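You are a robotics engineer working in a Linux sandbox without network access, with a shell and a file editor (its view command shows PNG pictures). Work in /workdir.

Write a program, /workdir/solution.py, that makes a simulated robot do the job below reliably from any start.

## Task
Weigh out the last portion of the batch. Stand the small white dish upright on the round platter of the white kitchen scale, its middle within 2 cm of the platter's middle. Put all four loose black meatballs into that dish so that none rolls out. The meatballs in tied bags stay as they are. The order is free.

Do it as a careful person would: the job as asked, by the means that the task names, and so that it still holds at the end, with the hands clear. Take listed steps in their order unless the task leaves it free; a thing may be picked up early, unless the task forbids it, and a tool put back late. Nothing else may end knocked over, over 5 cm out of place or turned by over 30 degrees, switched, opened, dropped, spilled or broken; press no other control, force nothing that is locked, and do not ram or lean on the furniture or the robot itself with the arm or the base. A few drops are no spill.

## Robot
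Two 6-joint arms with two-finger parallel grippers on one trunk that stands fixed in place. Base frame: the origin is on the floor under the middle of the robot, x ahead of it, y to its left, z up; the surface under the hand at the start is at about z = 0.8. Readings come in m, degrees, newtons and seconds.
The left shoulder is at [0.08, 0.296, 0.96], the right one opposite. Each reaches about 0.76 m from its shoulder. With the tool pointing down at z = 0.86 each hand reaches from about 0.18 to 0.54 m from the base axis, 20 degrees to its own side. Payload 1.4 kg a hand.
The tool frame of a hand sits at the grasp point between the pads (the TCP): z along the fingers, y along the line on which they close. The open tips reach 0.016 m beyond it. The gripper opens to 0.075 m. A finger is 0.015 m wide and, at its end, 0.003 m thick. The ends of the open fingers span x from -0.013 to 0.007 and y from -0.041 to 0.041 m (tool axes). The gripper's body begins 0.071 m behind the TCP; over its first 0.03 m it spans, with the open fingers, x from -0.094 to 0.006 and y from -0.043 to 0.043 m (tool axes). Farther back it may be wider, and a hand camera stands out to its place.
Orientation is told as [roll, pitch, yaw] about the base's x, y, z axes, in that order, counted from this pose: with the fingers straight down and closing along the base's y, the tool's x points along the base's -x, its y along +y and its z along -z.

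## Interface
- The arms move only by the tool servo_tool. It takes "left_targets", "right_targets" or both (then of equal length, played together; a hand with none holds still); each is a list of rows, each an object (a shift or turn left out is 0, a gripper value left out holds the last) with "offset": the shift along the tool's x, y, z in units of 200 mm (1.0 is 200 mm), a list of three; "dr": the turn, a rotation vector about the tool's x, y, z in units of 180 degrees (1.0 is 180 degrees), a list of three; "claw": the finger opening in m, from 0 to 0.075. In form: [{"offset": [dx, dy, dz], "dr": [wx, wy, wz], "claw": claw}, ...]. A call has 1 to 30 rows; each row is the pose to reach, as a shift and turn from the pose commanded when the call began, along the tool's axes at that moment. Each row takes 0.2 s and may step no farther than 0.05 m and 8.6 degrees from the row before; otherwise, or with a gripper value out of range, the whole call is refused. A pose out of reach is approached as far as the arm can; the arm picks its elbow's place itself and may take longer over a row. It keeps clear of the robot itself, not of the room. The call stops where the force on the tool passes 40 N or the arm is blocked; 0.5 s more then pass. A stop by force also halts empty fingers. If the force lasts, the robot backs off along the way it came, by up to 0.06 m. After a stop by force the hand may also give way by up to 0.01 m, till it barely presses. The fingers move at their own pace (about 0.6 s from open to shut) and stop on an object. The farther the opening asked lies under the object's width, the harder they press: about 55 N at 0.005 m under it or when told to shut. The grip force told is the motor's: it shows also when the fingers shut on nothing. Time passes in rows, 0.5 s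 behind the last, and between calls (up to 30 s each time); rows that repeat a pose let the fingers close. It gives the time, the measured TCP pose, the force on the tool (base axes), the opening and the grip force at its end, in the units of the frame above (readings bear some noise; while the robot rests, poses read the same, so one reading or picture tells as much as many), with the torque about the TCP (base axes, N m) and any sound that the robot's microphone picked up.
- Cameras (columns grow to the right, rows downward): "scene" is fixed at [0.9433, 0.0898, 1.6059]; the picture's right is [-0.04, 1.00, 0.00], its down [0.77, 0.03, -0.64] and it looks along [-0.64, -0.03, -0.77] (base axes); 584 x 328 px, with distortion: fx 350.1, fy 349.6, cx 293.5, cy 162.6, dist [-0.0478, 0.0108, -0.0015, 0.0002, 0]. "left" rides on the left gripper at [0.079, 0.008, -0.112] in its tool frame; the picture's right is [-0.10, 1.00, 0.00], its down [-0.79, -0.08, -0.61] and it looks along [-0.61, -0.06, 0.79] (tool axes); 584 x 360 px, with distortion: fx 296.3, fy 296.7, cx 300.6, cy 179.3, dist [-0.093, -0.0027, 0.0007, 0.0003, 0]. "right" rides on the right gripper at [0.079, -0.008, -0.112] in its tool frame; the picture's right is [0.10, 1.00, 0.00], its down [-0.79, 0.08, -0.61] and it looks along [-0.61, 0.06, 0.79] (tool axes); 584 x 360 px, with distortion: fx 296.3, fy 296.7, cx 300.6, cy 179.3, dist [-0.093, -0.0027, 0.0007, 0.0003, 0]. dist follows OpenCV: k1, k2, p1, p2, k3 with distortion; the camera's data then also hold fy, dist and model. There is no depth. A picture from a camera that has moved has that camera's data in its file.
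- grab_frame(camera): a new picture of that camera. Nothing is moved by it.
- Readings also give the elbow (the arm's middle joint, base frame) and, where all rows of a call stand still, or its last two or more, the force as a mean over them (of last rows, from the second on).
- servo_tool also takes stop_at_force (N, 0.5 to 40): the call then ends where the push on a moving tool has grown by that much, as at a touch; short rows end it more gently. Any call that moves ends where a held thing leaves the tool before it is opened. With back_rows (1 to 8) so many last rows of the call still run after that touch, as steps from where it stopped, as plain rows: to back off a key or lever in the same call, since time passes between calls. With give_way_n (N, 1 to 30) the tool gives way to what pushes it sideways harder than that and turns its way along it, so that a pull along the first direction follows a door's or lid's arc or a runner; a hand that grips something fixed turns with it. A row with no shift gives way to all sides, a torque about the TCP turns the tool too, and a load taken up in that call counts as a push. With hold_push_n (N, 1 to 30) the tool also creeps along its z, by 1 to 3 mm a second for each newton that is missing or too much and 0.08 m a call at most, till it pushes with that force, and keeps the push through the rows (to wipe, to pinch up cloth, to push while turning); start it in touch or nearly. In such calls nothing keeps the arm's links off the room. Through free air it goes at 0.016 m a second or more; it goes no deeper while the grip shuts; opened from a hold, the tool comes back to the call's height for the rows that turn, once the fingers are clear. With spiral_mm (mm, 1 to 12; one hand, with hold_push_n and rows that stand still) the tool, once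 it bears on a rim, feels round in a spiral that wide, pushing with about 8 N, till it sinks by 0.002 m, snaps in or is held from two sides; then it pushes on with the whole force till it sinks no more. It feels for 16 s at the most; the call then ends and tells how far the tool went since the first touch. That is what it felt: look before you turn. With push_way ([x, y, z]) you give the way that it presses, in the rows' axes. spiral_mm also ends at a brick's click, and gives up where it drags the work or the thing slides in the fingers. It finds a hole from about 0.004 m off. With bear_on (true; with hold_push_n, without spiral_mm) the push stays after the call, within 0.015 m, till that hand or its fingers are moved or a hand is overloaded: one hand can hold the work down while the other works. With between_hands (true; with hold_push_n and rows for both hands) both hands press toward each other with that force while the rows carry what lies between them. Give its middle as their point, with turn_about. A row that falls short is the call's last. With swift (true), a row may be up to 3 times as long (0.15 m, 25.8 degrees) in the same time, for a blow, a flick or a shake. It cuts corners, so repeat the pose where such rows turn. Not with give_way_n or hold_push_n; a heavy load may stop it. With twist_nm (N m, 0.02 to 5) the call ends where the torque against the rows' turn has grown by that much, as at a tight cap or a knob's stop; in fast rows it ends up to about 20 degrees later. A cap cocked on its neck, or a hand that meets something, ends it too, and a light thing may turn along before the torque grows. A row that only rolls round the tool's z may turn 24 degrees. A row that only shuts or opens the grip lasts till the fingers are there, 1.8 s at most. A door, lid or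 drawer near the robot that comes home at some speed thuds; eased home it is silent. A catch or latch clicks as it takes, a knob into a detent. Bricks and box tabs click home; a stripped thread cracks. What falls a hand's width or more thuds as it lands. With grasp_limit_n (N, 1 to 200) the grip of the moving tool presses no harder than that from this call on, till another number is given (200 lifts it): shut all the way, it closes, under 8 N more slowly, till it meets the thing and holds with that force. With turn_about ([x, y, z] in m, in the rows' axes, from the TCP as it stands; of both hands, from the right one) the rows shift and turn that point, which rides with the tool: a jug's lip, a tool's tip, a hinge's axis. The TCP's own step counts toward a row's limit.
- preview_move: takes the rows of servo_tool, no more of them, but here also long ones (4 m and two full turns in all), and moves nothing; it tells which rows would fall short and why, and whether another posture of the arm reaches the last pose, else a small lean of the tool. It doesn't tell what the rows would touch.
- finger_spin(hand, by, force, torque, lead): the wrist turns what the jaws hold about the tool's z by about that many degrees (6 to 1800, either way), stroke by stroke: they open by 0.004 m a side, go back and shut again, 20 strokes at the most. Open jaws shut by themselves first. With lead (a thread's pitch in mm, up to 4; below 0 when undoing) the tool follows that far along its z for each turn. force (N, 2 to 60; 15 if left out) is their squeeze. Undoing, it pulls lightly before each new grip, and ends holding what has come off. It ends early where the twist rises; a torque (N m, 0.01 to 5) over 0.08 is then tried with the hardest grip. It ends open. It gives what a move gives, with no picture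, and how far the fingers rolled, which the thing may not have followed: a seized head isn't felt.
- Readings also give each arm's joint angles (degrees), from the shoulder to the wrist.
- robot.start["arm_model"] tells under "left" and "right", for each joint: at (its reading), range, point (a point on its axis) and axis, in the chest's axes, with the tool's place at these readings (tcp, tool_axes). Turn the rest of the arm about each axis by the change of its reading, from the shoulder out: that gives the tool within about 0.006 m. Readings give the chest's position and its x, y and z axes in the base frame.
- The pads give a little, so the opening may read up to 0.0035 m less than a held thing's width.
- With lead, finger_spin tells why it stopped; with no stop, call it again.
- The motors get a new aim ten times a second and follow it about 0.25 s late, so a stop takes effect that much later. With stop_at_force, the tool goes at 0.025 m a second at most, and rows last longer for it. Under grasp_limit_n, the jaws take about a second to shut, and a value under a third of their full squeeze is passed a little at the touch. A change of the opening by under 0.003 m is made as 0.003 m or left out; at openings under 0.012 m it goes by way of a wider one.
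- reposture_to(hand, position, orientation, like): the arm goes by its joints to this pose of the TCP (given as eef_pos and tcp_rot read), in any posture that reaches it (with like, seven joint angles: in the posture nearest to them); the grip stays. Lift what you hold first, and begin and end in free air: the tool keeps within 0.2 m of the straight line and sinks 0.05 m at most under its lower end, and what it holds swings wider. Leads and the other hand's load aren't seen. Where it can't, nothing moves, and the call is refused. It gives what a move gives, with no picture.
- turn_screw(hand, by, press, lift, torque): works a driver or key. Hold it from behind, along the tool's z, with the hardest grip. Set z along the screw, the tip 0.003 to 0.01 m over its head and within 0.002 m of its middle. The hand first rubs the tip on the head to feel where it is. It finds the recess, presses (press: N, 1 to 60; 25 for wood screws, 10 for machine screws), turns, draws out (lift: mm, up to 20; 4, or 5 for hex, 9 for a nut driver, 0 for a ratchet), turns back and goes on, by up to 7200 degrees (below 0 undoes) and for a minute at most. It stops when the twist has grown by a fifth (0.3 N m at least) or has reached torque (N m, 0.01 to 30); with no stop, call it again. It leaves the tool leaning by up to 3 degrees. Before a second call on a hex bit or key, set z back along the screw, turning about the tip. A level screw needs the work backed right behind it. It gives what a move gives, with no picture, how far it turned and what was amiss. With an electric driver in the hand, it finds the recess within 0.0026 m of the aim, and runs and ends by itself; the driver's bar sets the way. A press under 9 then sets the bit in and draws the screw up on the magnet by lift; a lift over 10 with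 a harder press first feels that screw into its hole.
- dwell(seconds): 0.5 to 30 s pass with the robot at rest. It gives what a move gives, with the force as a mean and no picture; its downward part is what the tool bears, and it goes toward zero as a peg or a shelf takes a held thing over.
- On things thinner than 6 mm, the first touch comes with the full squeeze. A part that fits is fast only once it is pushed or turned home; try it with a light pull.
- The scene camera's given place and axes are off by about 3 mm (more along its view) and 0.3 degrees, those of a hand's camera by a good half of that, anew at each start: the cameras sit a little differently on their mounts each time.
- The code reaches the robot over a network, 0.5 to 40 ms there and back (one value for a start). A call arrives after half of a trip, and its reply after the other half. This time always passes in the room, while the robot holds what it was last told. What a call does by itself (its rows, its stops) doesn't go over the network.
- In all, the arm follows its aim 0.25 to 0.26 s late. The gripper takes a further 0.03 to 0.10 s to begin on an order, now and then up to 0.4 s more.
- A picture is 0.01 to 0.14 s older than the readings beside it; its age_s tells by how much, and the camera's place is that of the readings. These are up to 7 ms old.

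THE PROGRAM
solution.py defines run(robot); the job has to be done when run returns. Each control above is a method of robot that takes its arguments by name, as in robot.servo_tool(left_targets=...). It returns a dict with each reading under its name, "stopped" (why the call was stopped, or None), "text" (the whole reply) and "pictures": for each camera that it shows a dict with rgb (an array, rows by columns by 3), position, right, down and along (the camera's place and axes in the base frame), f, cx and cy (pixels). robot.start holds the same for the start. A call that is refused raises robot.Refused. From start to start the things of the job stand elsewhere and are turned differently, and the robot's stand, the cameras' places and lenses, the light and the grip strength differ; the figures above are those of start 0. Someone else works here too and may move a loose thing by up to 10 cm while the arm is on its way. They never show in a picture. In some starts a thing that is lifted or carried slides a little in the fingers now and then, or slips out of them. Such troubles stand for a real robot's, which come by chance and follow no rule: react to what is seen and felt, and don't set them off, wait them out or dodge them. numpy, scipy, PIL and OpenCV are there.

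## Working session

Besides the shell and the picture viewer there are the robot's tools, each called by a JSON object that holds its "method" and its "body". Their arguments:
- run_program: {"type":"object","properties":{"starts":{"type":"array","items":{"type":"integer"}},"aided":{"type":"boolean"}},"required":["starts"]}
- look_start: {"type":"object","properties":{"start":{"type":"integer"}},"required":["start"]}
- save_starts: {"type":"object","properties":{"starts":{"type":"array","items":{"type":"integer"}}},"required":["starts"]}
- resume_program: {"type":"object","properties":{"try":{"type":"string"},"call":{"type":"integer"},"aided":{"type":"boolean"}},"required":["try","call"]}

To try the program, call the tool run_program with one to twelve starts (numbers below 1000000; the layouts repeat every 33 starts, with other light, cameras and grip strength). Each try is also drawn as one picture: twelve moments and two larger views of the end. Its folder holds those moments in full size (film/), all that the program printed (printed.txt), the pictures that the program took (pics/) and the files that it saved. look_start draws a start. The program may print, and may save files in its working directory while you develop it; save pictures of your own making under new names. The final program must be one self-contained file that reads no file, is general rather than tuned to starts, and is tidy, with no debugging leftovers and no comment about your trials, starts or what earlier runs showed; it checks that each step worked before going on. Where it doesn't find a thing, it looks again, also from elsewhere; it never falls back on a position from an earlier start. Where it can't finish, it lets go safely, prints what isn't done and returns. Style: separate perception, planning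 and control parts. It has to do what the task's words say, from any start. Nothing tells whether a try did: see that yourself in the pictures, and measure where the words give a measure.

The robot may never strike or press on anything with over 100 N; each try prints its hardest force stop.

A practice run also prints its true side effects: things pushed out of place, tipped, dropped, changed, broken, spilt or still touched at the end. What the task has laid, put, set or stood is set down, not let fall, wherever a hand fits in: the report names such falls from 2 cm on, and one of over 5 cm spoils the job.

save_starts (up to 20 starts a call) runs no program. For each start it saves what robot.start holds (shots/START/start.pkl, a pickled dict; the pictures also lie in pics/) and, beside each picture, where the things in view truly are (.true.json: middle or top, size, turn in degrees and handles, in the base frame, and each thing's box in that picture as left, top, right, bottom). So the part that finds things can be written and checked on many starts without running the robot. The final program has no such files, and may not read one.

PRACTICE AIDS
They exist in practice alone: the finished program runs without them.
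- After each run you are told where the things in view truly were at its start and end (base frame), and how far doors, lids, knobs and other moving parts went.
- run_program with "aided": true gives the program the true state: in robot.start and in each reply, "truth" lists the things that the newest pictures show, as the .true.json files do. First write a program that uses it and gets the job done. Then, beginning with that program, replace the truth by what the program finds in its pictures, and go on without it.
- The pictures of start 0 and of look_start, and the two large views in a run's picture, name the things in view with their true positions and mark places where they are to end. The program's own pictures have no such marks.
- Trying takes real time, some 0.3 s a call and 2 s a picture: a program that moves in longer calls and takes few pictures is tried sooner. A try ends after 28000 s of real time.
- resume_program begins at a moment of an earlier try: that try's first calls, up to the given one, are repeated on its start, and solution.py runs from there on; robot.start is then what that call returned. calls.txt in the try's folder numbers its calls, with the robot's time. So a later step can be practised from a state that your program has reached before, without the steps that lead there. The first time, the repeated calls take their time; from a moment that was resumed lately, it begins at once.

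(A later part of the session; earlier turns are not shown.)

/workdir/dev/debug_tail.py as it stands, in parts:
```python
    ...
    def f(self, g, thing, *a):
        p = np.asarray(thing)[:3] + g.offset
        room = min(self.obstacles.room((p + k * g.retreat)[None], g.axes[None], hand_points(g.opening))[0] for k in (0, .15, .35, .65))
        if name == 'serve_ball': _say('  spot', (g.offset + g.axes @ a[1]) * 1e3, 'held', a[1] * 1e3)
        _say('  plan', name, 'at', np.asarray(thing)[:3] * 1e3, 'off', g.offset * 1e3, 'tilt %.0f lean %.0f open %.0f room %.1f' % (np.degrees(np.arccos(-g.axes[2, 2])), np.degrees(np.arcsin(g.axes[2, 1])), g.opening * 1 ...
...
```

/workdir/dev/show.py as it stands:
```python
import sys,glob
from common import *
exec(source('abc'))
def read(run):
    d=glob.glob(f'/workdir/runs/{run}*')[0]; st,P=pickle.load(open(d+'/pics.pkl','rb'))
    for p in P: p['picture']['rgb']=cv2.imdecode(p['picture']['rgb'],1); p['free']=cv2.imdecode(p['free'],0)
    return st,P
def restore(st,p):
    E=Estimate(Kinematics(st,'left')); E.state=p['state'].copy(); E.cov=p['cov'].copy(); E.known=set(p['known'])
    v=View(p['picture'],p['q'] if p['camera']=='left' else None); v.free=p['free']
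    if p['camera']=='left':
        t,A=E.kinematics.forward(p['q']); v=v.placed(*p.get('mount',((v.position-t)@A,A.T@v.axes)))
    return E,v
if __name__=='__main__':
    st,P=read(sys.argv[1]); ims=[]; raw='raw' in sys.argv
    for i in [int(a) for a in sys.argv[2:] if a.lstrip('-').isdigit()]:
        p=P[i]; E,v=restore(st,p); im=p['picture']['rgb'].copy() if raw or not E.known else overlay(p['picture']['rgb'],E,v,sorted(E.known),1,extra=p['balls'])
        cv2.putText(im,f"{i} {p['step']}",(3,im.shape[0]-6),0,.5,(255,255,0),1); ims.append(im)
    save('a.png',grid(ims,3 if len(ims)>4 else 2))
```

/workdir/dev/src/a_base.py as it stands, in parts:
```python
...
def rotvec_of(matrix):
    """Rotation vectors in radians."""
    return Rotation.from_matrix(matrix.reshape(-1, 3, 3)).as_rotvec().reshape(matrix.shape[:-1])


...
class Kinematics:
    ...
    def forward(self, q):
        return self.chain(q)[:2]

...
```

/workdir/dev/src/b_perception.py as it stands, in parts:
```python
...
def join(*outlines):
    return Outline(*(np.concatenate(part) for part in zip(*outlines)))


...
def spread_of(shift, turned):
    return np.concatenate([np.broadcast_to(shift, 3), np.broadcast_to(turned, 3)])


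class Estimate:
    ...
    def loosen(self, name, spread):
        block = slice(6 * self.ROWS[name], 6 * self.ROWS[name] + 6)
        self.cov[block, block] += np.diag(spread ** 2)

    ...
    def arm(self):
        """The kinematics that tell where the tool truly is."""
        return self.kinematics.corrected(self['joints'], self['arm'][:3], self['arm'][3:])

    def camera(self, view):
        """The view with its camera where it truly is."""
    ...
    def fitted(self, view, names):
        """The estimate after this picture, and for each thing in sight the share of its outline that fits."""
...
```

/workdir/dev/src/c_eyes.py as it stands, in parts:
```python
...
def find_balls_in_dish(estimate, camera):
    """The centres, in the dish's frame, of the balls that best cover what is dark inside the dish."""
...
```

View /workdir/view/a.png

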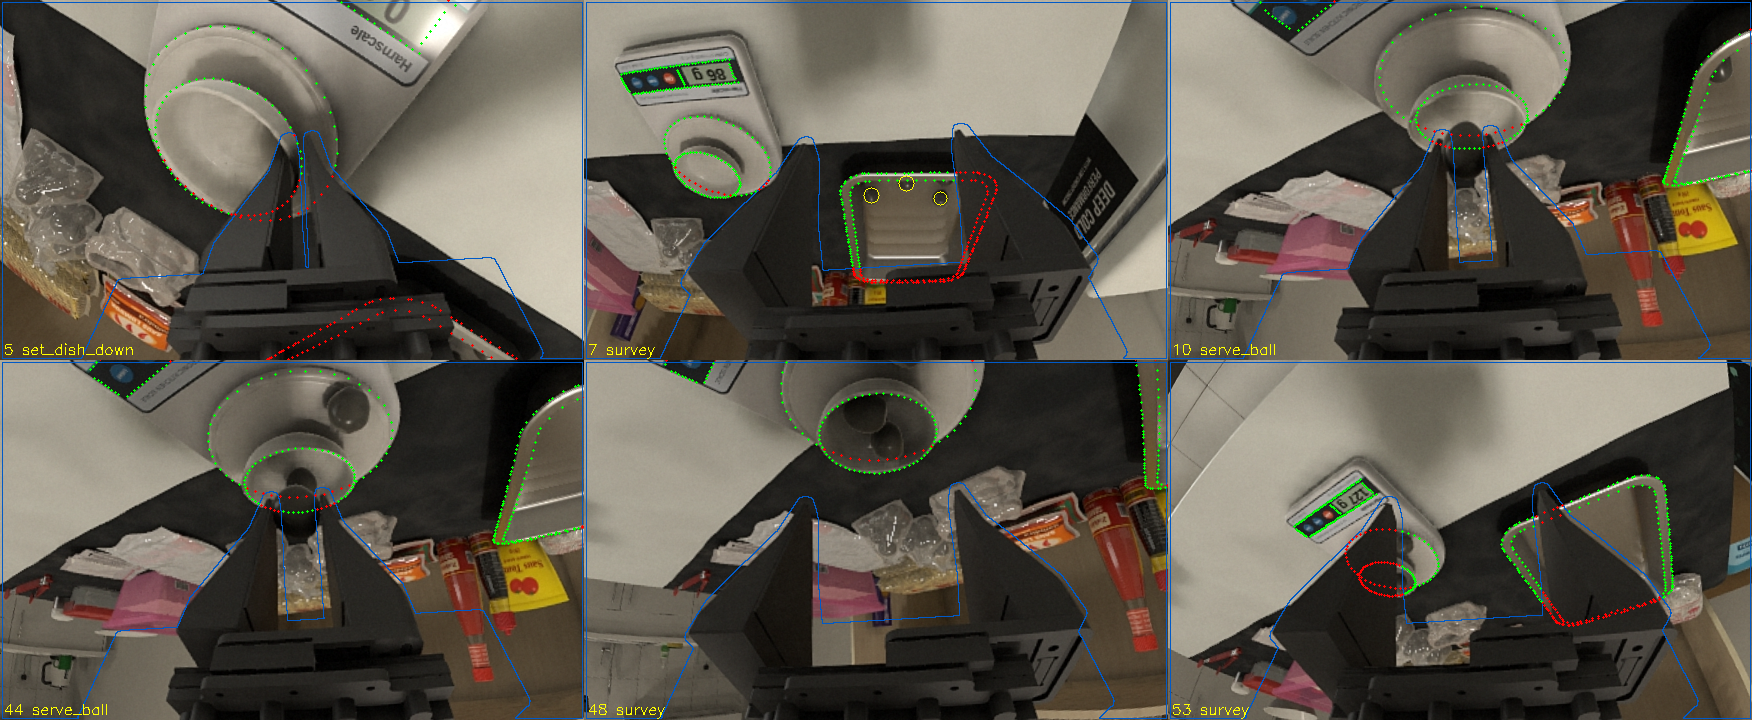

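View /workdir/view/b.png

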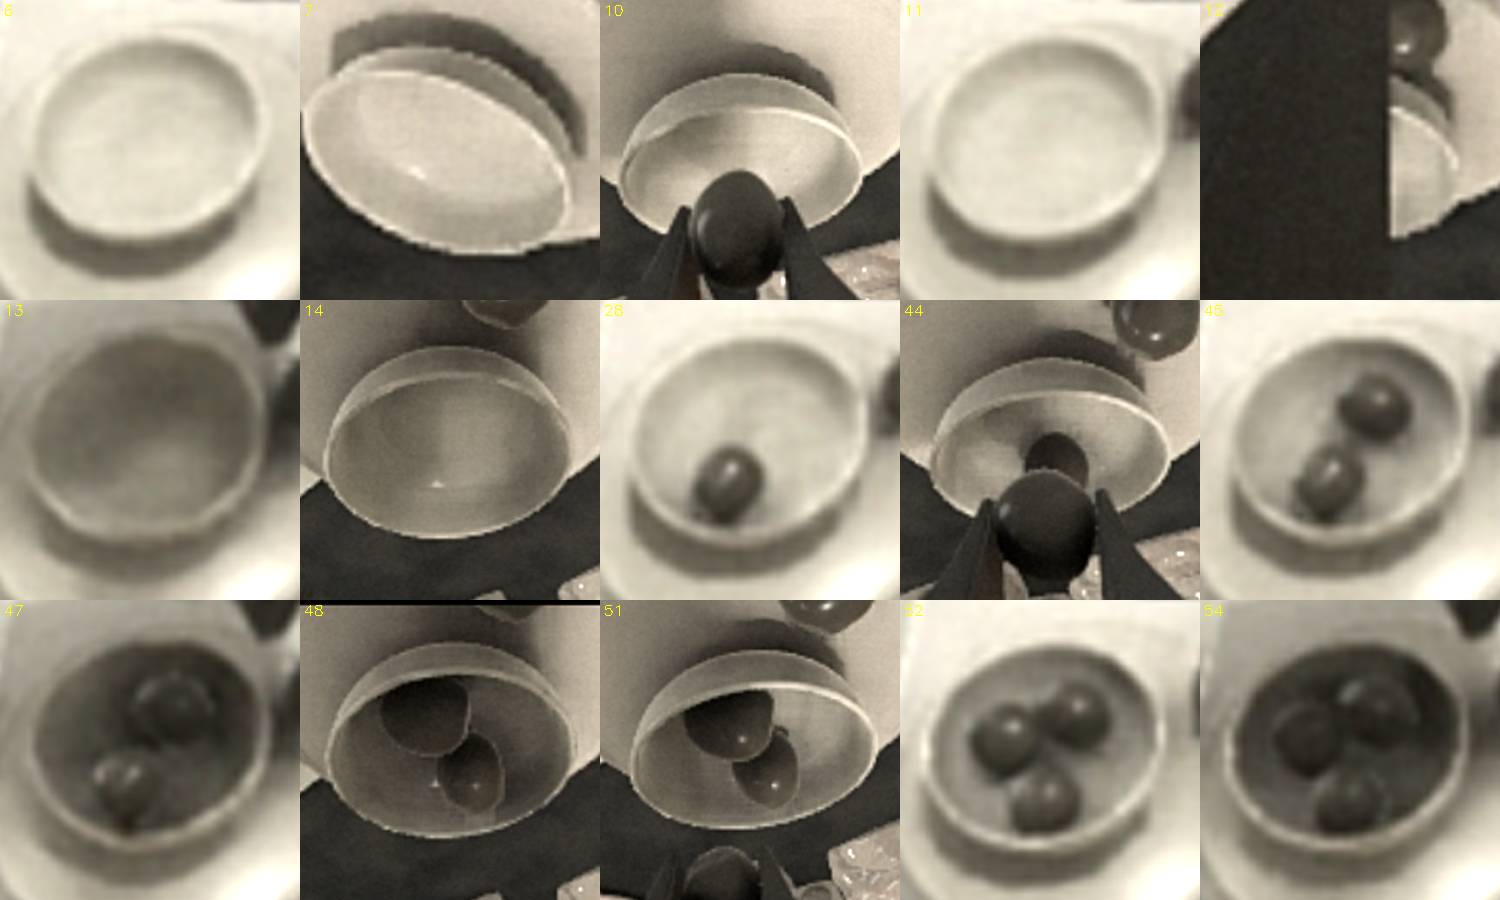

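```bash
cd /workdir/dev && nproc && cat > t_inn.py <<'E'
from show import *
np.set_printoptions(precision=1,suppress=True,linewidth=200)
for run in sys.argv[1:]:
    st,P=read(run); print(run)
    for i,p in enumerate(P):
        if p['camera']!='left' or i<2: continue
        E,v=restore(st,p); E0,_=restore(st,P[i-1])
        pre=E0.arm().forward(p['q']); post=E.arm().forward(p['q'])
        names=sorted(E.known); _,f0=E.fitted(v,names)
        E.loosen('arm',spread_of(.003,.8)); F,f=E.fitted(v,names); t,A=F.arm().forward(p['q'])
        print(i,p['step'][:10].ljust(10),'tight',(post[0]-pre[0])*1e3,np.degrees(rotvec_of(pre[1].T@post[1])),'loose',(t-pre[0])*1e3,np.degrees(rotvec_of(pre[1].T@A)),' '.join('%s%.2f>%.2f'%(n[0],f0.get(n,0),x) for n,x in f.items()))
E
OMP_NUM_THREADS=1 python3 t_inn.py 008_start0 | awk 'NR<8 || !/survey/' ; OMP_NUM_THREADS=1 python3 t_inn.py 008_start3
```

```text
2
008_start0
2 take_dish  tight [0.  0.3 0.3] [ 0.2 -0.2  0.1] loose [ 0.4 -0.1 -0.3] [ 0.3 -0.2  0.2] d0.83>0.80 s0.89>0.89
3 take_dish  tight [ 0.9  0.6 -0.8] [ 0.  -0.1 -0.1] loose [ 1.2  0.6 -1. ] [ 0.1 -0.  -0.1] d0.87>0.83 s0.90>0.90
4 take_dish  tight [-1.3  0.3 -0.9] [-0.1  0.2  0.1] loose [-1.5 -0.6 -1.6] [-0.   0.2  0.1] d0.64>0.64 s0.90>0.90
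5 set_dish_d tight [-1.8  1.7 -1.1] [-0.9  0.1 -0.1] loose [-1.7  1.5 -0.8] [-1.3  0.1 -0.5] d0.90>0.90 s0.78>0.76
7 survey     tight [ 0.4 -2.   0.2] [0.2 0.1 0.2] loose [ 0.1 -2.9  0.7] [0.1 0.1 0.1] d0.77>0.77 s0.91>0.91 t0.97>0.96
8 take_ball  tight [-0.8 -1.1  0. ] [ 0. -0. -0.] loose [-1.1 -1.1  0.2] [-0. -0.  0.] b1.00>1.00 t0.74>0.75
9 take_ball  tight [-0.3 -0.4  0.9] [ 0.3 -0.2 -0.1] loose [-0.6 -0.1  1. ] [ 0.5 -0.2 -0.2] b1.00>1.00 t0.79>0.80
10 serve_ball tight [-0.4  1.  -0.8] [ 0.1  0.2 -0.2] loose [ 1.8  2.2 -6.2] [-0.6  0.8  0.5] d0.41>0.80 s0.48>0.68 t0.59>0.62
25 take_ball  tight [ 1.2 -0.2  0.4] [-0.   0.1 -0.1] loose [ 1.4 -0.5  0.5] [-0.1  0.3 -0.2] b1.00>1.00 t0.93>0.92
26 take_ball  tight [ 0.2 -1.7 -0.6] [-0.   0.1  0.1] loose [ 0.4 -2.2 -0.8] [-0.2  0.3  0.1] b1.00>1.00 t0.92>0.92
27 serve_ball tight [ 0.3  0.9 -1.7] [-0.2  0.1  0.2] loose [ 1.2  0.3 -2.6] [-0.4  0.4  0.4] d0.68>0.79 t0.62>0.59
42 take_ball  tight [ 2.  -1.3 -0.7] [-0.7  0.8  0.2] loose [ 2.  -1.6  0.1] [-0.7  1.1  0.1] b0.87>0.84 s0.75>0.80 t0.60>0.61
43 take_ball  tight [-0.3 -0.4  0.8] [ 0.1  0.2 -0.1] loose [-0.1 -0.5  1.5] [0.2 0.6 0. ] b0.81>0.84 s0.73>0.74 t0.53>0.59
44 serve_ball tight [-0.6  0.3 -0.9] [-0.1 -0.1  0.2] loose [-1.1  1.1 -1.3] [-0.  -0.2  0.3] d0.66>0.80 s0.59>0.68 t0.63>0.62
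49 take_ball  tight [ 0.7 -0.7  1.8] [ 0.2 -0.1 -0. ] loose [ 0.1 -0.8  2.4] [ 0.1 -0.2 -0.1] b1.00>1.00 t0.78>0.78
50 take_ball  tight [-0.  -1.4  0.2] [ 0.3  0.  -0.1] loose [-0.1 -1.4  0.2] [ 0.3 -0.  -0.1] b1.00>1.00 t0.84>0.86
51 serve_ball tight [-0.6  2.1 -1.5] [-0.4  0.2  0.1] loose [-0.7  2.9 -1.6] [-0.4  0.3  0.2] d0.83>0.80
008_start3
2 take_dish  tight [-1.8 -0.8 -3.9] [ 0.1 -0.3 -0.2] loose [-1.7 -0.7 -4.1] [ 0.1 -0.5 -0.2] d0.64>0.61 s0.85>0.85 t0.78>0.75
3 take_dish  tight [-0.5 -0.7  0.5] [ 0.1 -0.2  0.3] loose [-0.4 -0.4  0.6] [ 0.2 -0.4  0.4] d0.58>0.59 t0.79>0.79
4 take_dish  tight [-0.  -0.7 -0.5] [-0.   0.  -0.1] loose [ 0.1 -0.8 -0.6] [-0.1  0.  -0.1] d0.84>0.77 t0.81>0.78
5 set_dish_d tight [ 1.5 -0.1 -0.4] [ 0.4  0.5 -0.1] loose [ 1.1 -0.2 -0.3] [ 0.3  0.9 -0.3] d0.95>0.95 s0.74>0.73
7 survey     tight [ 0.6 -0.2  0.7] [-0.3  0.2 -0. ] loose [-0.6 -1.6  0.5] [-0.7  0.3 -0.1] d0.80>0.80 s0.81>0.81 t0.81>0.83
8 take_ball  tight [-1.3  0.2 -0.4] [ 0.1  0.1 -0. ] loose [-1.6  0.3 -0. ] [ 0.1  0.1 -0. ] b1.00>1.00 t0.68>0.68
9 take_ball  tight [0.6 1.6 0.7] [-0.   0.1 -0.2] loose [0.5 1.9 0.8] [-0.2 -0.3 -0.1] b1.00>1.00 t0.60>0.61
10 serve_ball tight [ 0.6  1.  -2.7] [0.  0.1 0. ] loose [ 0.5  1.  -2.8] [-0.1  0.2 -0. ] d0.93>0.91 s0.82>0.82
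12 survey     tight [ 0.6 -1.7  0.9] [ 0.1 -0.2  0.3] loose [-0.7 -3.2  0.8] [-0.3 -0.2  0.1] d0.72>0.70 s0.78>0.79 t0.81>0.78
13 take_ball  tight [ 0.3 -1.2  0.2] [ 0.1  0.  -0. ] loose [ 0.2 -1.3  0.4] [ 0.   0.  -0.1] b1.00>1.00 d0.65>0.65 t0.69>0.70
14 take_ball  tight [ 0.4  1.8 -0.6] [ 0.   0.  -0.3] loose [ 0.5  2.2 -0.7] [ 0.1  0.1 -0.3] b1.00>1.00 t0.84>0.85
15 serve_ball tight [ 0.2  0.3 -0.3] [-0.1  0.   0. ] loose [ 0.1  0.4 -0.2] [-0.1  0.  -0. ] d0.90>0.90 s0.81>0.81
17 survey     tight [-0.3 -1.3  0.5] [-0.2 -0.   0.4] loose [-1.6 -3.5  0.1] [-0.6  0.1  0.3] d0.62>0.76 s0.81>0.82 t0.76>0.77
18 take_ball  tight [-1.  -0.7  0.2] [ 0.  -0.  -0.5] loose [-1.1 -0.4  0.3] [-0.1  0.  -0.7] b0.90>0.94 d0.77>0.78 s0.78>0.82 t0.59>0.60
19 take_ball  tight [ 1.2 -0.2 -0.1] [-0.1 -0.1 -0.1] loose [1.5 1.9 0.9] [-0.5 -0.3 -0.1] b0.75>0.94 d0.77>0.74 s0.75>0.73 t0.47>0.58
20 serve_ball tight [-0.   0.5 -0.4] [0.  0.1 0.1] loose [ 0.1  0.5 -0.4] [0.2 0.1 0.3] d0.85>0.87 s0.76>0.74
22 survey     tight [-0.7 -0.6 -0.2] [-0.1  0.2  0.2] loose [-1.7 -1.7 -0.3] [-0.3  0.3  0.1] d0.85>0.86 s0.79>0.79 t0.80>0.78
23 take_ball  tight [ 1.  -0.6  1.2] [ 0.2 -0.1  0. ] loose [ 0.8 -0.4  1.2] [ 0.3 -0.3  0. ] b1.00>1.00 t0.79>0.79
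24 take_ball  tight [-0.1  0.3 -0.6] [ 0.  -0.  -0.1] loose [ 0.   0.5 -0.8] [ 0.1 -0.1 -0.1] b1.00>1.00 t0.79>0.78
25 serve_ball tight [ 0.6  1.6 -0.6] [0.1 0.2 0.1] loose [ 1.7  2.8 -0.9] [0.3 0.1 0.1] d0.72>0.80 t0.47>0.46
```

```bash
cd /workdir/dev && cat > t_dish.py <<'E'
from show import *
np.set_printoptions(precision=0,suppress=True,linewidth=200)
for run in sys.argv[1:]:
  st,P=read(run); print(run)
  for i,p in enumerate(P):
    if 'dish' not in p['known'] or p['camera']!='scene': continue
    E,v=restore(st,p); D=p['truth'].get('dip dish'); tcp=E.arm().forward(p['q'])[0]
    T=[np.array(t['centre'])-D[0]['centre'] for t in p['truth'].get('black meatball',[])] if D else []
    T=[(t[:2]*1e3).round().astype(int).tolist() for t in T if np.linalg.norm(t)<.045]
    if not T or tcp[2]<1 or np.linalg.norm((tcp-E['dish'][:3])[:2])<.15: continue
    r=find_balls_in_dish(E,E.camera(v)); S=p['truth']['scale platter'][0]['centre']
    print(i,(r[:,:2]*1e3).round().astype(int).tolist(),'true',T,'dish err',(E['dish'][:3]-D[0]['centre']+[0,0,.015])*1e3,'scale err',(E['scale'][:2]-S[:2])*1e3)
E
python3 t_dish.py 008_start1 008_start2 008_start3 008_start5; grep -h "spot" ../runs/008_start{1,2,3,5}/dbg.txt | cut -c1-80; grep -v "claw\|balls tray" ../runs/008_start8/dbg.txt | cut -c1-170 | head -100
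```

```text
008_start1
11 [[18, -10]] true [[19, -10]] dish err [-4.  0.  1.] scale err [-6.  0.]
16 [[-14, 6], [16, -8]] true [[-17, 6], [18, -10]] dish err [-4. -0.  1.] scale err [-6. -0.]
21 [[-8, -2], [10, -20], [14, 14], [-18, 18]] true [[6, 16], [-18, 5], [4, -20]] dish err [-8.  0. -0.] scale err [-6. -0.]
26 [[-12, -8], [-18, 16], [14, -18], [12, 16]] true [[7, 16], [-17, 10], [-15, -16], [9, -19]] dish err [-6.  0.  2.] scale err [-6. -0.]
008_start2
11 [[20, -10]] true [[20, -9]] dish err [-1.  0.  0.] scale err [-3.  2.]
16 [[-14, 4], [18, -10]] true [[-12, 4], [20, -9]] dish err [-1.  0.  1.] scale err [-3.  2.]
21 [[24, 8], [-6, -4], [8, 24], [20, -14]] true [[-13, 0], [12, 17], [20, -9]] dish err [-2.  1.  1.] scale err [-3.  1.]
26 [[-12, -14], [-4, 10], [20, 14], [20, -12]] true [[-17, -7], [17, 13], [-12, 17], [19, -12]] dish err [-1. -1.  2.] scale err [-3.  1.]
008_start3
11 [[18, 16]] true [[17, 13]] dish err [-2.  0.  1.] scale err [-3.  1.]
16 [[16, -10], [18, 16]] true [[10, -13], [17, 13]] dish err [-1. -0.  1.] scale err [-2.  1.]
21 [[20, 14], [-6, 14], [14, -10]] true [[9, -12], [-12, 10], [17, 12]] dish err [-2. -0.  1.] scale err [-1.  1.]
008_start5
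11 [[-14, 4]] true [[-16, 3]] dish err [ 2. -2.  1.] scale err [ 1. -2.]
16 [[-14, 4], [14, -6]] true [[19, -9], [-16, 3]] dish err [ 2. -3.  1.] scale err [-0. -2.]
21 [[-12, 6], [18, 16], [14, -6]] true [[14, 14], [19, -10], [-16, 3]] dish err [ 1. -4.  2.] scale err [-0. -2.]
26 [[14, 16], [-4, -12], [-16, 14], [20, -6]] true [[14, 14], [19, -10], [-6, -13], [-17, 10]] dish err [-0. -3.  2.] scale err [-0. -3.]
  56.3   spot [18.4 -7.6 25. ] held [-3.1 -0.   7.5]
  96.8   spot [-18.5   7.8  27.9] held [-3.3  0.   6.5]
 132.2   spot [ 7.6 18.6 24.9] held [-1.9 -0.  10.3]
 171.3   spot [-15.9 -12.2  36.9] held [-0.2  0.   8.7]
  55.6   spot [18.4 -7.7 25. ] held [-4.1  0.   6.4]
  90.9   spot [-18.6   7.6  30.9] held [-3.1 -0.   5.6]
 129.3   spot [ 7.7 18.5 25. ] held [-2.6  0.   7.6]
 167.1   spot [-2.6 19.8 25. ] held [-3.3  0.  11. ]
  60.4   spot [ 12.2 -15.8  25. ] held [-0.9  0.   8.8]
 100.0   spot [ 12.2 -15.7  25.1] held [-1.2 -0.   8.9]
 141.8   spot [-12.2  16.   24.8] held [-1.4 -0.   8. ]
 179.9   spot [-15.9 -12.   25. ] held [-1.6 -0.   6.7]
  55.2   spot [-18.5   7.7  25. ] held [ 1.5 -0.   8.7]
  95.8   spot [18.5 -7.5 25. ] held [-1.6 -0.   7.8]
 134.2   spot [ 7.7 18.7 33.8] held [ 0.1 -0.  12. ]
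 173.2   spot [ -7.6 -18.3  34.1] held [-1.9 -0.   8.7]
   2.9   move right [ 270. -398.  999.] miss [ 0.  2. -1.] F [5.7, -1.7, 2.2] open 0.0750
   2.9 == survey call 1
   4.8   move left [ 362.   148.  1021.6] miss [ 0.3 -1.2 -0.7] F [-6.0, 3.3, -3.6] open 0.0750
   4.8 LOOK #0 scene arm [0. 0. 0.] 0.0deg d[358.7, 141.1, 800.1] d0.88 s0.78 t0.78 
   4.8 LOOK #1 left arm [ 5.2  4.2 -0.3] 2.6deg d[3.1, -1.8, 0.8] f0.87 / d0.94 s0.91 t0.96 
   4.8   in dish []
   4.8 == take_dish call 4
   4.8   plan take_dish at [361.8 139.3 800.9] off [ 4.3 41.4 28.4] tilt 22 lean -22 open 30 room 9.9 q [ 10.  28. 108.  42.  66.   0.]
  10.2   move left [365.8 201.1 883.5] miss [-1.7  0.1 -2.4] F [2.1, 0.4, 0.5] open 0.0298
  10.2 LOOK #2 left arm [ 0.4 -1.1  2.2] 0.5deg d[-0.1, 0.6, -0.0] d0.72 s0.93 
  10.2   plan take_dish at [361.7 139.9 800.9] off [ 4.2 41.4 28.4] tilt 22 lean -22 open 30 room 9.9 q [ 10.  27. 109.  41.  66.  -0.]
  11.6   move left [367.2 202.7 884.9] miss [ 0.3 -0.1  1.2] F [3.0, -0.2, -0.9] open 0.0298
  13.5   move left [366.  191.4 853. ] miss [ 1.2  1.2 -0.2] F [-1.0, 0.6, 0.8] open 0.0298
  13.5 LOOK #3 left arm [ 0.4  0.9 -0.7] 0.2deg d[0.2, -0.2, 0.1] d0.79 s0.98 
  15.3   move left [362.5 178.4 831.4] miss [-0.4 -1.3  0.1] F [0.6, 1.2, 1.9] open 0.0298
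  16.2   move left [362.4 179.6 827.2] miss [-0.4  0.9 -1.9] F [2.4, -1.1, 0.7] open 0.0298
  16.2   LANDED [-0.4  0.9 -1.9] ang 0.2 F [2.4, -1.1, 0.7]
  19.7   move left [362.6 180.  857.6] miss [0.2 0.5 0.7] F [-0.2, -0.4, -3.4] open 0.0087
  19.7 LOOK #4 left arm [-0.2  0.2 -0.3] 0.2deg d[0.2, -1.9, 7.4] d0.82 s0.95 
  19.7   in hand [ -4.4 -33.7  33.8] tilt [-13.9  -2. ] foot [362.5 138.2 839.1]
  19.7 == set_dish_down call 15
  19.7   plan set_dish at [567.6 -80.7 837.4] off [-38.9  13.8  24.4] tilt 16 lean -15 open 22 room 5.3 q [ 34.  63.  39.  60.  86. 102.]
  24.5   move left [508.3 -62.5 884.5] miss [-3.4  2.5 -7.4] F [-6.4, 5.1, -1.3] open 0.0087
  24.5 LOOK #5 left arm [-0.1  1.  -1.5] 0.3deg d[-0.6, -1.7, -0.3] d0.85 s0.53 
  24.5   in hand [ -1.4 -34.7  32.9] tilt [-4.9 -8.8] foot [553.5 -72.3 854.1]
  24.5 SETBACK no room or reach to set the dish down
  24.5 == back_off call 17
  27.3   move left [510.7 -63.4 918.2] miss [ 0.3 -0.2  1.8] F [-12.8, 8.3, -2.5] open 0.0357
  27.3 == survey call 19
  30.7   move left [ 354.4  145.4 1023.5] miss [-1.8  0.9  0.6] F [3.4, -2.6, 2.4] open 0.0357
  32.0 LOOK #6 scene arm [-0.5  0.1 -0. ] 0.0deg d[0.5, 2.1, -16.4] d0.28 s0.75 t0.83 / s0.75 t0.83 / d0.87 s0.77 t0.83 
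  32.0 LOOK #7 left arm [ 0.1 -1.6  1. ] 0.6deg d[0.6, -0.4, 0.4] f0.80 / d0.65 s0.86 t0.86 
  32.0   in dish []
  32.0 == take_dish call 23
  32.0   plan take_dish at [554.5 -70.5 838.2] off [-23.4  34.5  28.3] tilt 22 lean -22 open 30 room 7.7 q [29. 63. 37. 58. 77. 61.]
  38.3   move left [514.2 -21.3 927. ] miss [ 0.5 -0.6 -1.1] F [6.6, -2.5, 2.7] open 0.0298
  38.3 LOOK #8 left arm [-0.9  1.2 -1.4] 0.2deg d[-0.9, -1.0, -0.3] d0.74 s0.68 
  38.3   plan take_dish at [553.7 -71.5 837.9] off [-23.4  34.5  28.3] tilt 22 lean -22 open 30 room 7.3 q [29. 64. 36. 58. 77. 61.]
  39.5   move left [512.5 -22.6 926.4] miss [-1.   0.2 -2.9] F [-2.1, 1.5, -0.6] open 0.0298
  41.2   move left [521.  -32.4 901.4] miss [1.1 1.5 2.6] F [-8.3, 5.3, -1.7] open 0.0298
  41.2 LOOK #9 left arm [ 0.5 -0.2  1.3] 0.1deg d[-0.3, -0.1, 0.0] d0.45 s0.74 
  43.2   move left [522.9 -42.4 873.7] miss [-1.  -0.4 -1.3] F [1.7, -0.3, 1.9] open 0.0298
  43.2   LANDED [-1.6  0.5  1. ] ang 0.5 F [1.7, -0.3, 1.9]
  47.6 TEXT stopped in row 6 (left hand): the held thing left the tool; the commanded pose is now the measured one ['stopped in row 6 (left hand): the held thing left the
  47.6 SETBACK the arm stopped short (stopped in row 6 (left hand): the held thing left the tool; the commanded pose is now the measured one)
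  47.6 == back_off call 32
  49.8   move left [522.  -40.8 916. ] miss [ 0.7 -0.4 -0.7] F [-9.2, 3.5, -2.3] open 0.0360
  49.8 == survey call 34
  52.8   move left [ 357.3  144.4 1023.3] miss [ 0.5 -1.1  2.2] F [3.9, -2.2, 2.4] open 0.0360
  54.8 LOOK #10 scene arm [-0.5  0.  -0. ] 0.0deg d[2.8, -50.3, -0.1] d0.13 s0.84 t0.84 / s0.84 t0.84 / d0.91 s0.80 t0.84 
  54.8 LOOK #11 left arm [ 0.5 -0.4  0.2] 0.2deg d[0.1, -0.8, 0.2] f0.82 / d0.89 s0.86 t0.85 
  54.8   in dish []
  54.8 == take_dish call 38
  54.8   plan take_dish at [ 556.3 -122.8  838. ] off [-37.4  18.2  28.4] tilt 22 lean -22 open 30 room 7.6 q [39. 61. 42. 52. 91. 98.]
  61.3   move left [491.9 -98.3 931.7] miss [0.1 0.6 2.4] F [-6.7, 5.5, -1.6] open 0.0310
  61.3 LOOK #12 left arm [-1.   0.4 -1.6] 0.1deg d[0.3, -0.7, -0.1] d0.89 s0.75 
  61.3   plan take_dish at [ 556.6 -123.5  837.9] off [-37.5  18.3  28.3] tilt 22 lean -22 open 30 room 7.4 q [39. 62. 41. 53. 91. 98.]
  62.6   move left [ 495.2 -102.   932.2] miss [ 2.3 -2.   1.5] F [1.6, -0.8, 0.8] open 0.0310
  64.3   move left [ 500.7 -103.8  899.4] miss [-3.2  2.7 -1.1] F [-1.0, 0.1, 0.0] open 0.0310
  64.3 LOOK #13 left arm [-0.9 -0.8 -0.7] 0.2deg d[-0.1, 0.5, 0.1] d0.86 s0.62 
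  66.1   move left [ 513.  -112.2  876.7] miss [ 0.  -2.1 -1.9] F [-7.1, 4.8, -0.8] open 0.0310
  66.1   LANDED [-0.7 -1.6  0.3] ang 0.7 F [-7.1, 4.8, -0.8]
  69.2   move left [ 511.2 -108.9  897.9] miss [-1.2  1.  -3.6] F [-9.0, 7.5, -4.0] open 0.0109
  69.2 LOOK #14 left arm [-1.5 -0.1 -0.6] 0.1deg d[-1.1, 2.1, -0.8] d0.95 s0.62 
  69.2   in hand [ -5.3 -30.6  37.6] tilt [ 1.3 -0. ] foot [ 553.8 -119.7  863.2]
  69.2 == set_dish_down call 48
  69.2   plan set_dish at [567.2 -81.2 837.4] off [-39.   17.1  23.9] tilt 22 lean -22 open 22 room 4.1 q [34. 56. 52. 48. 88. 94.]
  71.0   move left [515.2 -59.6 896.4] miss [-0.   2.3 -0. ] F [10.3, -5.9, 0.7] open 0.0109
  71.0 LOOK #15 left arm [ 1.3 -0.8  1.1] 0.2deg d[0.1, -0.5, 1.9] d0.98 s0.56 
  71.0   in hand [ -5.  -29.7  36.5] tilt [-1.9  0.3] foot [557.6 -71.8 864.1]
  71.0   plan set_dish at [567.1 -81.1 837.4] off [-37.8  15.8  23.7] tilt 21 lean -20 open 22 room 4.0 q [34. 58. 47. 52. 90. 94.]
  72.4   move left [514.  -61.7 893.8] miss [-1.2  1.  -1.1] F [-3.0, 2.3, 0.2] open 0.0109
  73.8   move left [520.6 -67.9 876.2] miss [-0.5 -0.8 -3.9] F [-7.3, 4.7, -0.9] open 0.0109
  74.9   move left [526.  -68.2 871.9] miss [1.3 1.7 0.8] F [-7.2, 5.1, -0.6] open 0.0109
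  75.8   move left [525.5 -71.4 872.2] miss [ 0.4 -1.2  2.1] F [0.2, 0.5, 1.4] open 0.0109
  77.2   move left [527.2 -70.4 872.7] miss [ 2.1 -0.2  2.5] F [7.1, -5.2, -0.5] open 0.0109
  77.2   LANDED [ 2.1 -0.3  2.4] ang 0.3 F [7.1, -5.2, -0.5]
  80.4   move left [508.5 -63.8 917.7] miss [-0.4 -2.2  1. ] F [5.2, -2.2, -0.7] open 0.0220
  80.4 == survey call 57
  83.4   move left [ 358.5  146.9 1023.6] miss [-0.2 -0.3  1.2] F [4.5, -2.1, 2.3] open 0.0220
  84.7 LOOK #16 scene arm [-0.4 -0.2  0. ] 0.0deg d[2.2, 1.7, -0.1] d0.88 s0.82 t0.82 
  84.7 LOOK #17 left arm [ 1.5 -0.3  0.5] 0.4deg d[0.4, -1.0, 0.3] f0.81 / d0.76 s0.90 t0.87 
  84.7   in dish []
  84.7 == take_ball call 61
  84.7   plan take_ball at [691.1 226.3 814.5] off [-6.9  0.8  6.1] tilt 36 lean 0 open 44 room 5.8 q [ 6. 67. 41. 34. 89.  0.]
  92.1   move left [638.  231.1 890.5] miss [-0.2  0.9  0.1] F [-8.3, 0.1, -0.1] open 0.0450
  92.1 LOOK #18 left arm [ 1.4 -2.5  0.9] 0.5deg b[-1.4, -0.3, -0.3] b1.00 t0.71 
  92.1   plan take_ball at [689.7 226.  814.2] off [-6.9  0.8  6.1] tilt 36 lean 0 open 44 room 5.6 q [ 6. 65. 45. 31. 89.  0.]
  94.7   move left [634.3 232.9 885.2] miss [-1.1  0.4 -4.1] F [7.4, -1.1, 0.0] open 0.0450
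  96.8   move left [664.  228.8 856.1] miss [ 1.  -0.6  3.5] F [-8.5, 1.5, 0.0] open 0.0450
  96.8 LOOK #19 left arm [ 0.5 -0.1  1.1] 0.3deg b[-0.0, -0.5, 0.1] b1.00 t0.59 
  98.6   move left [678.6 227.2 829.1] miss [-0.4 -0.  -0.6] F [-8.8, 0.6, 0.4] open 0.0450
  99.5   move left [682.1 226.8 828.6] miss [ 1.2 -0.2  1.4] F [-14.2, 1.0, -0.7] open 0.0450
  99.5   LANDED [ 1.1 -0.2  1.4] ang 0.4 F [-14.2, 1.0, -0.7]
 104.4   move left [681.2 227.8 888.3] miss [-0.   0.   3.4] F [-15.6, 1.4, -1.6] open 0.0205
 104.4 == serve_ball call 71
 104.4   spot [ 12.2 -15.8  25. ] held [-2.8 -0.   6.8]
 104.4   plan serve_ball at [570.  -80.2 837.7] off [  8.1 -10.5  28.2] tilt 42 lean 0 open 30 room 3.9 q [ 35.  65.  37.  34.  78. -13.]
 110.3   move left [541.6 -56.2 923.7] miss [-0.7 -0.5 -1.6] F [2.2, -0.3, 0.8] open 0.0205
 110.3 LOOK #20 left arm [-0.  -0.  -0.8] 0.1deg  d0.12 s0.55 / s0.53 MISSED {'dish'}
```

```bash
cd /workdir && grep -h "claw 0.000\|in hand\|plan take_dish\|plan set_dish" runs/008_start{0,1,2,3,5}/dbg.txt | grep -v "0.01[5-9]\|0.02" | cut -c1-130;  grep -v "claw\|balls tray\|  move" runs/008_start8/dbg.txt | cut -c1-150 | awk '$1>110' | grep -v "survey\|back_off" | head -90
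```

```text
   4.8   plan take_dish at [355.5 147.9 799.8] off [ 4.3 41.4 28.4] tilt 22 lean -22 open 30 room 8.8 q [  9.  29. 107.  43.  68. 
  11.4   plan take_dish at [355.8 147.8 799.9] off [ 4.3 41.4 28.4] tilt 22 lean -22 open 30 room 8.9 q [  9.  29. 107.  44.  68. 
  19.5   claw 0.000 -> 0.0112 grip 26.8
  21.2   in hand [ -8.7 -33.   37.1] tilt [-4.9 -3.8] foot [360.6 144.7 835.4]
  21.2   plan set_dish at [509.1 -79.7 838.1] off [-28.4  32.9  25.4] tilt 19 lean -18 open 22 room 5.8 q [32. 61. 44. 61. 78. 68.
  25.7   in hand [ -3.9 -32.4  44.2] tilt [-3.7 -0.7] foot [492.5 -71.5 849. ]
  25.7   plan set_dish at [511.3 -79.5 838.1] off [-33.1  24.9  36.1] tilt 13 lean -13 open 22 room 17.4 q [35. 59. 43. 64. 86. 88
   6.0   plan take_dish at [336.8 151.9 800.2] off [ 4.3 41.4 28.5] tilt 22 lean -22 open 30 room 9.3 q [  9.  28. 110.  45.  68. 
  11.9   plan take_dish at [337.6 152.6 800.1] off [ 4.2 41.4 28.4] tilt 22 lean -22 open 30 room 9.2 q [  9.  28. 110.  45.  68. 
  18.5   claw 0.000 -> 0.0104 grip 28.6
  20.2   in hand [ -5.8 -29.6  42.4] tilt [-3.2  1. ] foot [339.  151.3 831.5]
  20.2   plan set_dish at [458.8 -79.7 837.9] off [-12.   40.3  30.7] tilt 18 lean -18 open 22 room 11.2 q [33. 61. 42. 67. 77. 43
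  24.7   in hand [ -5.1 -30.6  40.3] tilt [0.  0.3] foot [444.7 -68.3 857.9]
  24.7   plan set_dish at [459.1 -79.9 837.9] off [-11.   40.2  29.2] tilt 18 lean -18 open 22 room 9.8 q [33. 63. 38. 70. 77. 43.
   4.7   plan take_dish at [368.9 181.3 800.1] off [-3.  41.4 28.5] tilt 22 lean -22 open 30 room 9.2 q [  3.  28. 109.  43.  68. 
  10.7   plan take_dish at [369.8 181.7 800. ] off [-3.  41.5 28.5] tilt 22 lean -22 open 30 room 9.1 q [  3.  29. 108.  43.  68. 
  18.0   claw 0.000 -> 0.0032 grip 29.4
  19.7   in hand [ -1.5 -29.8  40.7] tilt [-7.4  3.1] foot [369.5 180.3 832.8]
  19.7   plan set_dish at [461.2 -78.4 837.9] off [-7.6 38.6 31.6] tilt 15 lean -15 open 22 room 12.3 q [35. 63. 37. 69. 81. 39.]
  24.4   in hand [  0.2 -31.2  39.4] tilt [0.4 2.5] foot [445.7 -70.  858.5]
  24.4   plan set_dish at [462.  -78.4 838. ] off [-6.6 39.8 29.9] tilt 16 lean -15 open 22 room 10.4 q [35. 61. 40. 67. 82. 38.]
   5.8   plan take_dish at [468.  192.7 799.5] off [-23.4 -34.4  28.4] tilt 22 lean 22 open 30 room 8.4 q [ 28.  47.  78.  56. 110
  11.7   plan take_dish at [467.6 191.7 799.4] off [-23.5 -34.5  28.3] tilt 22 lean 22 open 30 room 8.2 q [ 28.  47.  76.  57. 110
  19.4   claw 0.000 -> 0.0093 grip 30.4
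  21.1   in hand [-5.5 34.2 31. ] tilt [ 7.8 -9.6] foot [469.4 193.3 836.9]
  21.1   plan set_dish at [512.8 -78.8 838.2] off [-23.2  31.8  24.7] tilt 11 lean 10 open 22 room 6.3 q [ 44.  62.  39.  69.  93.
  26.4   in hand [-3.9 31.1 32.5] tilt [-1.2  2.3] foot [501.7 -65.5 854.6]
  26.4   plan set_dish at [512.4 -79.7 838.2] off [-20.6  29.5  27.2] tilt 12 lean 9 open 22 room 8.8 q [  44.   61.   42.   67.  
   4.8   plan take_dish at [469.8 263.9 799.7] off [-17.  -38.1  28.2] tilt 22 lean 22 open 30 room 8.5 q [ 19.  46.  79.  57. 111
  10.9   plan take_dish at [469.1 263.7 799.8] off [-17.1 -38.2  28.1] tilt 22 lean 22 open 30 room 8.4 q [ 19.  45.  79.  57. 111
  18.1   claw 0.000 -> 0.0092 grip 30.1
  19.8   in hand [-5.4 29.4 36.3] tilt [3.7 1.3] foot [471.8 264.3 833.4]
  19.8   plan set_dish at [516.8 -30.3 838.1] off [-40.    3.4  24.5] tilt 19 lean 19 open 22 room 4.8 q [ 45.  62.  40.  66. 103.
  24.2   in hand [-1.4 28.8 36.8] tilt [ 1.2 -0.5] foot [504.3 -16.3 853.8]
  24.2   plan set_dish at [516.2 -31.6 838.2] off [-38.6   3.5  26.2] tilt 18 lean 18 open 22 room 6.6 q [ 44.  60.  43.  65. 100.
 110.3 LOOK #20 left arm [-0.  -0.  -0.8] 0.1deg  d0.12 s0.55 / s0.53 MISSED {'dish'}
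 110.3 SETBACK the dish is not where it was
 117.1 LOOK #21 scene arm [-0. -0. -0.] 0.0deg d[-0.5, 0.8, 0.1] d0.68 s0.82 t0.81 
 117.1 LOOK #22 left arm [-0.6  0.5 -0.5] 0.5deg d[0.5, 0.0, 0.2] f0.74 / d0.86 s0.85 t0.88 
 117.1   in dish [[16, -14]]
 117.1 == take_ball call 79
 117.1   plan take_ball at [651.1 170.7 814.5] off [-6.2  0.2  6.8] tilt 30 lean 0 open 44 room 6.2 q [13. 63. 47. 38. 94. 10.]
 124.6 LOOK #23 left arm [ 0.7 -1.2  0.5] 0.4deg b[-1.7, -1.1, -0.3] b1.00 t0.82 
 124.6   plan take_ball at [649.3 169.6 814.2] off [-5.9  0.2  7.1] tilt 27 lean 0 open 44 room 6.1 q [13. 68. 36. 47. 94. 10.]
 128.7 LOOK #24 left arm [ 0.3  0.5 -0.6] 0.0deg  t0.88 
 132.9   LANDED [ 1.4 -2.3  2.6] ang 0.7 F [-13.0, 3.0, -0.7]
 138.0 == serve_ball call 90
 138.0   spot [-12.2  16.   24.9] held [0.5 0.  9.6]
 138.0   plan serve_ball at [570.4 -79.2 838. ] off [-15.5  20.1  32.9] tilt 36 lean 0 open 28 room 3.4 q [ 34.  58.  47.  38.  79. -14.]
 142.1 LOOK #25 left arm [ 0.3  2.  -0.8] 0.7deg d[0.5, -1.3, 0.3] d0.67 s0.72 
 146.1   LANDED [-0.6  1.   1.8] ang 0.8 F [-5.0, 3.7, -1.1]
 153.7 LOOK #26 scene arm [-0.1 -0.1 -0.2] 0.0deg d[-1.1, 0.9, 0.3] d0.85 s0.83 t0.82 
 153.7 LOOK #27 left arm [-0.2 -1.   0.6] 0.6deg d[0.5, 0.1, 0.2] f0.82 / d0.66 s0.88 t0.85 
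 153.7   in dish [[-4, 20], [18, -10]]
 153.7 == take_ball call 100
 153.7   plan take_ball at [679.9 117.3 814.5] off [-5.2  5.4  5.4] tilt 42 lean 0 open 38 room 2.5 q [ 12.  68.  42.  31.  67. -27.]
 163.2 LOOK #28 left arm [0.2 1.1 1.1] 0.3deg d[1.0, 0.1, 0.0] b[-2.8, -0.9, -0.2] b1.00 d0.61 s0.60 t0.54 
 163.2   plan take_ball at [677.1 116.4 814.3] off [-5.2  5.5  5.4] tilt 42 lean 0 open 38 room 1.3 q [ 12.  67.  43.  30.  67. -27.]
 169.6 LOOK #29 left arm [ 0.6  1.2 -0.6] 0.3deg d[0.1, -0.2, -0.2] b[-0.2, 0.0, 0.0] b0.81 d0.62 t0.56 
 172.7   LANDED [-1.1 -0.7  1.9] ang 0.7 F [-1.4, 1.3, 0.8]
 177.0 == serve_ball call 110
 177.0   spot [-19.8  -2.6  25. ] held [-3.8  0.   9. ]
 177.0   plan serve_ball at [571.5 -79.7 838.6] off [-28.6  -1.5  29.2] tilt 42 lean 0 open 31 room -1.1 q [ 43.  58.  49.  34. 112.  29.]
 183.0 LOOK #30 left arm [-0.5  1.1 -2.5] 0.7deg d[0.5, 0.7, 0.2] d0.74 t0.46 
 189.6   LANDED [ 2.4 -1.5  0.2] ang 0.6 F [6.6, -5.0, 0.9]
 196.5 LOOK #31 scene arm [-0.1  0.1 -0. ] 0.0deg d[-22.7, 7.9, -1.0] d0.14 s0.83 t0.83 / s0.83 t0.83 / d0.92 s0.83 t0.83 
 196.5 LOOK #32 left arm [ 0.5 -0.8  0.7] 0.5deg d[2.0, 0.4, 1.1] f0.82 / d0.82 s0.85 t0.85 
 196.5   in dish [[24, 0], [0, 24], [0, -4]]
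 196.5 == take_dish call 122
 196.5   plan take_dish at [551.2 -70.8 838.9] off [-23.4  34.4  28.5] tilt 22 lean -22 open 30 room 8.7 q [29. 62. 40. 56. 77. 61.]
 204.3 LOOK #33 left arm [ 0.3 -0.2  0.9] 0.4deg d[0.6, 0.9, 0.3] d0.81 s0.72 
 204.3   plan take_dish at [551.9 -69.8 839.1] off [-23.4  34.3  28.6] tilt 22 lean -22 open 30 room 9.1 q [29. 62. 39. 57. 78. 61.]
 207.2 LOOK #34 left arm [-0.4  1.2 -0.6] 0.1deg d[0.1, 0.4, -0.0] d0.63 s0.73 
 211.6 SETBACK something is in the way of the fingers
 213.2 TEXT None ["left hand out of reach, approached as far as the arm can: row 1 (row 1: the arm can't take that pose from this posture; short by 0.
 219.2 LOOK #35 scene arm [ 0.1  0.  -0. ] 0.0deg d[-6.9, 3.8, -1.3] d0.30 s0.83 t0.83 / s0.83 t0.83 / d0.83 s0.83 t0.83 
 219.2 LOOK #36 left arm [-0.2 -0.9 -0. ] 0.4deg d[2.6, 1.3, 1.3] f0.82 / d0.67 s0.90 t0.84 
 219.2   in dish [[24, -2], [0, -6], [0, 22]]
 219.2 == take_dish call 137
 219.2   plan take_dish at [547.7 -64.3 839.1] off [-23.4  34.4  28.5] tilt 22 lean -22 open 30 room 9.2 q [29. 60. 44. 55. 77. 61.]
 226.2 LOOK #37 left arm [0.3 0.3 0.4] 0.2deg d[-0.1, 0.5, -0.0] d0.87 s0.69 
 226.2   plan take_dish at [547.6 -63.8 839.1] off [-23.4  34.3  28.6] tilt 22 lean -22 open 30 room 9.3 q [29. 60. 43. 56. 77. 61.]
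 229.1 LOOK #38 left arm [ 0.   0.4 -0.4] 0.1deg d[0.1, 0.3, 0.0] d0.92 s0.77 
 233.3 SETBACK something is in the way of the fingers
 235.1 TEXT None ["left hand out of reach, approached as far as the arm can: row 1 (row 1: the arm can't take that pose from this posture; short by 0.
 239.8 SETBACK the arm stopped short (it did not arrive)
 245.0 LOOK #39 scene arm [-0.1 -0.1  0. ] 0.0deg d[-0.3, -0.5, 0.2] d0.85 s0.84 t0.84 
 245.0 LOOK #40 left arm [ 0.1 -0.4  0.4] 0.1deg d[0.4, -0.0, 0.1] f0.79 / d0.82 s0.89 t0.85 
 245.0   in dish [[0, 22], [24, -4], [0, -6]]
 245.0 == take_dish call 155
 245.0   plan take_dish at [547.8 -64.  839.4] off [-23.3  34.2  28.8] tilt 21 lean -21 open 30 room 9.9 q [29. 60. 43. 56. 78. 61.]
 251.8 LOOK #41 left arm [-0.3  0.4 -0.8] 0.2deg d[0.0, 0.2, -0.0] d0.89 s0.74 
 251.8   plan take_dish at [547.8 -63.8 839.4] off [-23.3  34.1  28.8] tilt 21 lean -21 open 30 room 9.9 q [29. 61. 42. 57. 77. 60.]
 254.8 LOOK #42 left arm [0.7 0.2 1. ] 0.1deg d[-0.1, 0.2, -0.0] d0.94 s0.73 
 259.0 SETBACK something is in the way of the fingers
 260.2 TEXT None ["left hand out of reach, approached as far as the arm can: row 1 (row 1: the arm can't take that pose from this posture; short by 0.
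 266.0 LOOK #43 scene arm [-0.1  0.1 -0.4] 0.1deg d[-1.1, 0.8, 0.2] d0.65 s0.85 t0.84 
 266.0 LOOK #44 left arm [-0.4 -0.8  0.1] 0.5deg d[0.3, 0.2, 0.0] f0.84 / d0.68 s0.86 t0.86 
 266.0   in dish [[-6, 22], [22, -2], [-2, -4]]
 266.0 == take_dish call 170
 266.0   plan take_dish at [546.8 -62.6 839.6] off [-23.3  34.1  28.8] tilt 21 lean -21 open 30 room 10.2 q [29. 60. 43. 56. 78. 61.]
 273.3 LOOK #45 left arm [1.  0.4 0.7] 0.2deg d[-1.2, 0.7, -0.0] d0.90 s0.75 
 273.3   plan take_dish at [545.6 -61.9 839.6] off [-23.3  34.1  28.9] tilt 21 lean -21 open 30 room 10.3 q [29. 59. 45. 55. 78. 61.]
 276.2 LOOK #46 left arm [-0.3 -0.2 -0.3] 0.3deg d[-0.3, 0.2, -0.0] d0.84 s0.70 
 280.4 SETBACK something is in the way of the fingers
 281.8 TEXT None ["left hand out of reach, approached as far as the arm can: row 1 (row 1: the arm can't take that pose from this posture; short by 0.
 286.5 SETBACK the arm stopped short (it did not arrive)
 291.7 LOOK #47 scene arm [ 0.1  0.  -0. ] 0.0deg d[-9.2, 4.2, -1.8] d0.20 s0.75 t0.84 / s0.74 t0.84 / d0.88 s0.81 t0.84 
 291.7 LOOK #48 left arm [-0.4 -0.2  0. ] 0.0deg d[2.0, 1.4, 0.9] f0.84 / d0.90 s0.90 t0.84 
 291.7   in dish [[24, -2], [-4, 22], [0, -4]]
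 291.7 == take_dish call 188
 291.7   plan take_dish at [538.2 -56.2 838.7] off [-23.3  34.4  28.5] tilt 22 lean -22 open 30 room 9.1 q [28. 55. 53. 51. 77. 60.]
 298.9 LOOK #49 left arm [0.3 0.6 0.2] 0.2deg d[0.2, 0.6, 0.1] d0.91 s0.81 
 298.9   plan take_dish at [538.4 -55.6 838.8] off [-23.3  34.3  28.6] tilt 22 lean -22 open 30 room 9.3 q [28. 55. 52. 52. 77. 60.]
 301.9 LOOK #50 left arm [-0.5 -0.2 -0. ] 0.1deg d[0.1, 0.1, -0.0] d0.90 s0.85 
 306.0 SETBACK something is in the way of the fingers
 307.4 TEXT None ["left hand out of reach, approached as far as the arm can: row 1 (row 1: the arm can't take that pose from this posture; short by 0.
 313.0 LOOK #51 scene arm [ 0.1  0.1 -0. ] 0.0deg d[-11.2, 6.7, -1.0] d0.23 s0.74 t0.84 / s0.74 t0.84 / d0.88 s0.80 t0.84 
 313.0 LOOK #52 left arm [-0.3 -0.6 -0.3] 0.3deg d[1.2, 0.7, 0.6] f0.83 / d1.00 s0.90 t0.86 
 313.0   in dish [[24, -2], [-8, 20], [0, -6]]
 313.0 == take_dish call 203
 313.0   plan take_dish at [528.5 -48.1 838.4] off [-17.   37.9  28.5] tilt 22 lean -22 open 30 room 8.9 q [27. 58. 47. 56. 74. 49.]
 320.1 LOOK #53 left arm [ 0.8  1.3 -0.7] 0.2deg d[-0.3, 0.4, -0.1] d0.89 s0.75 
 320.1   plan take_dish at [528.3 -47.6 838.3] off [-17.   37.8  28.6] tilt 22 lean -22 open 30 room 8.8 q [27. 58. 48. 56. 74. 49.]
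 323.0 LOOK #54 left arm [-0.2 -0.2  0.7] 0.1deg d[-0.1, 0.4, -0.0] d0.84 s0.79 
```

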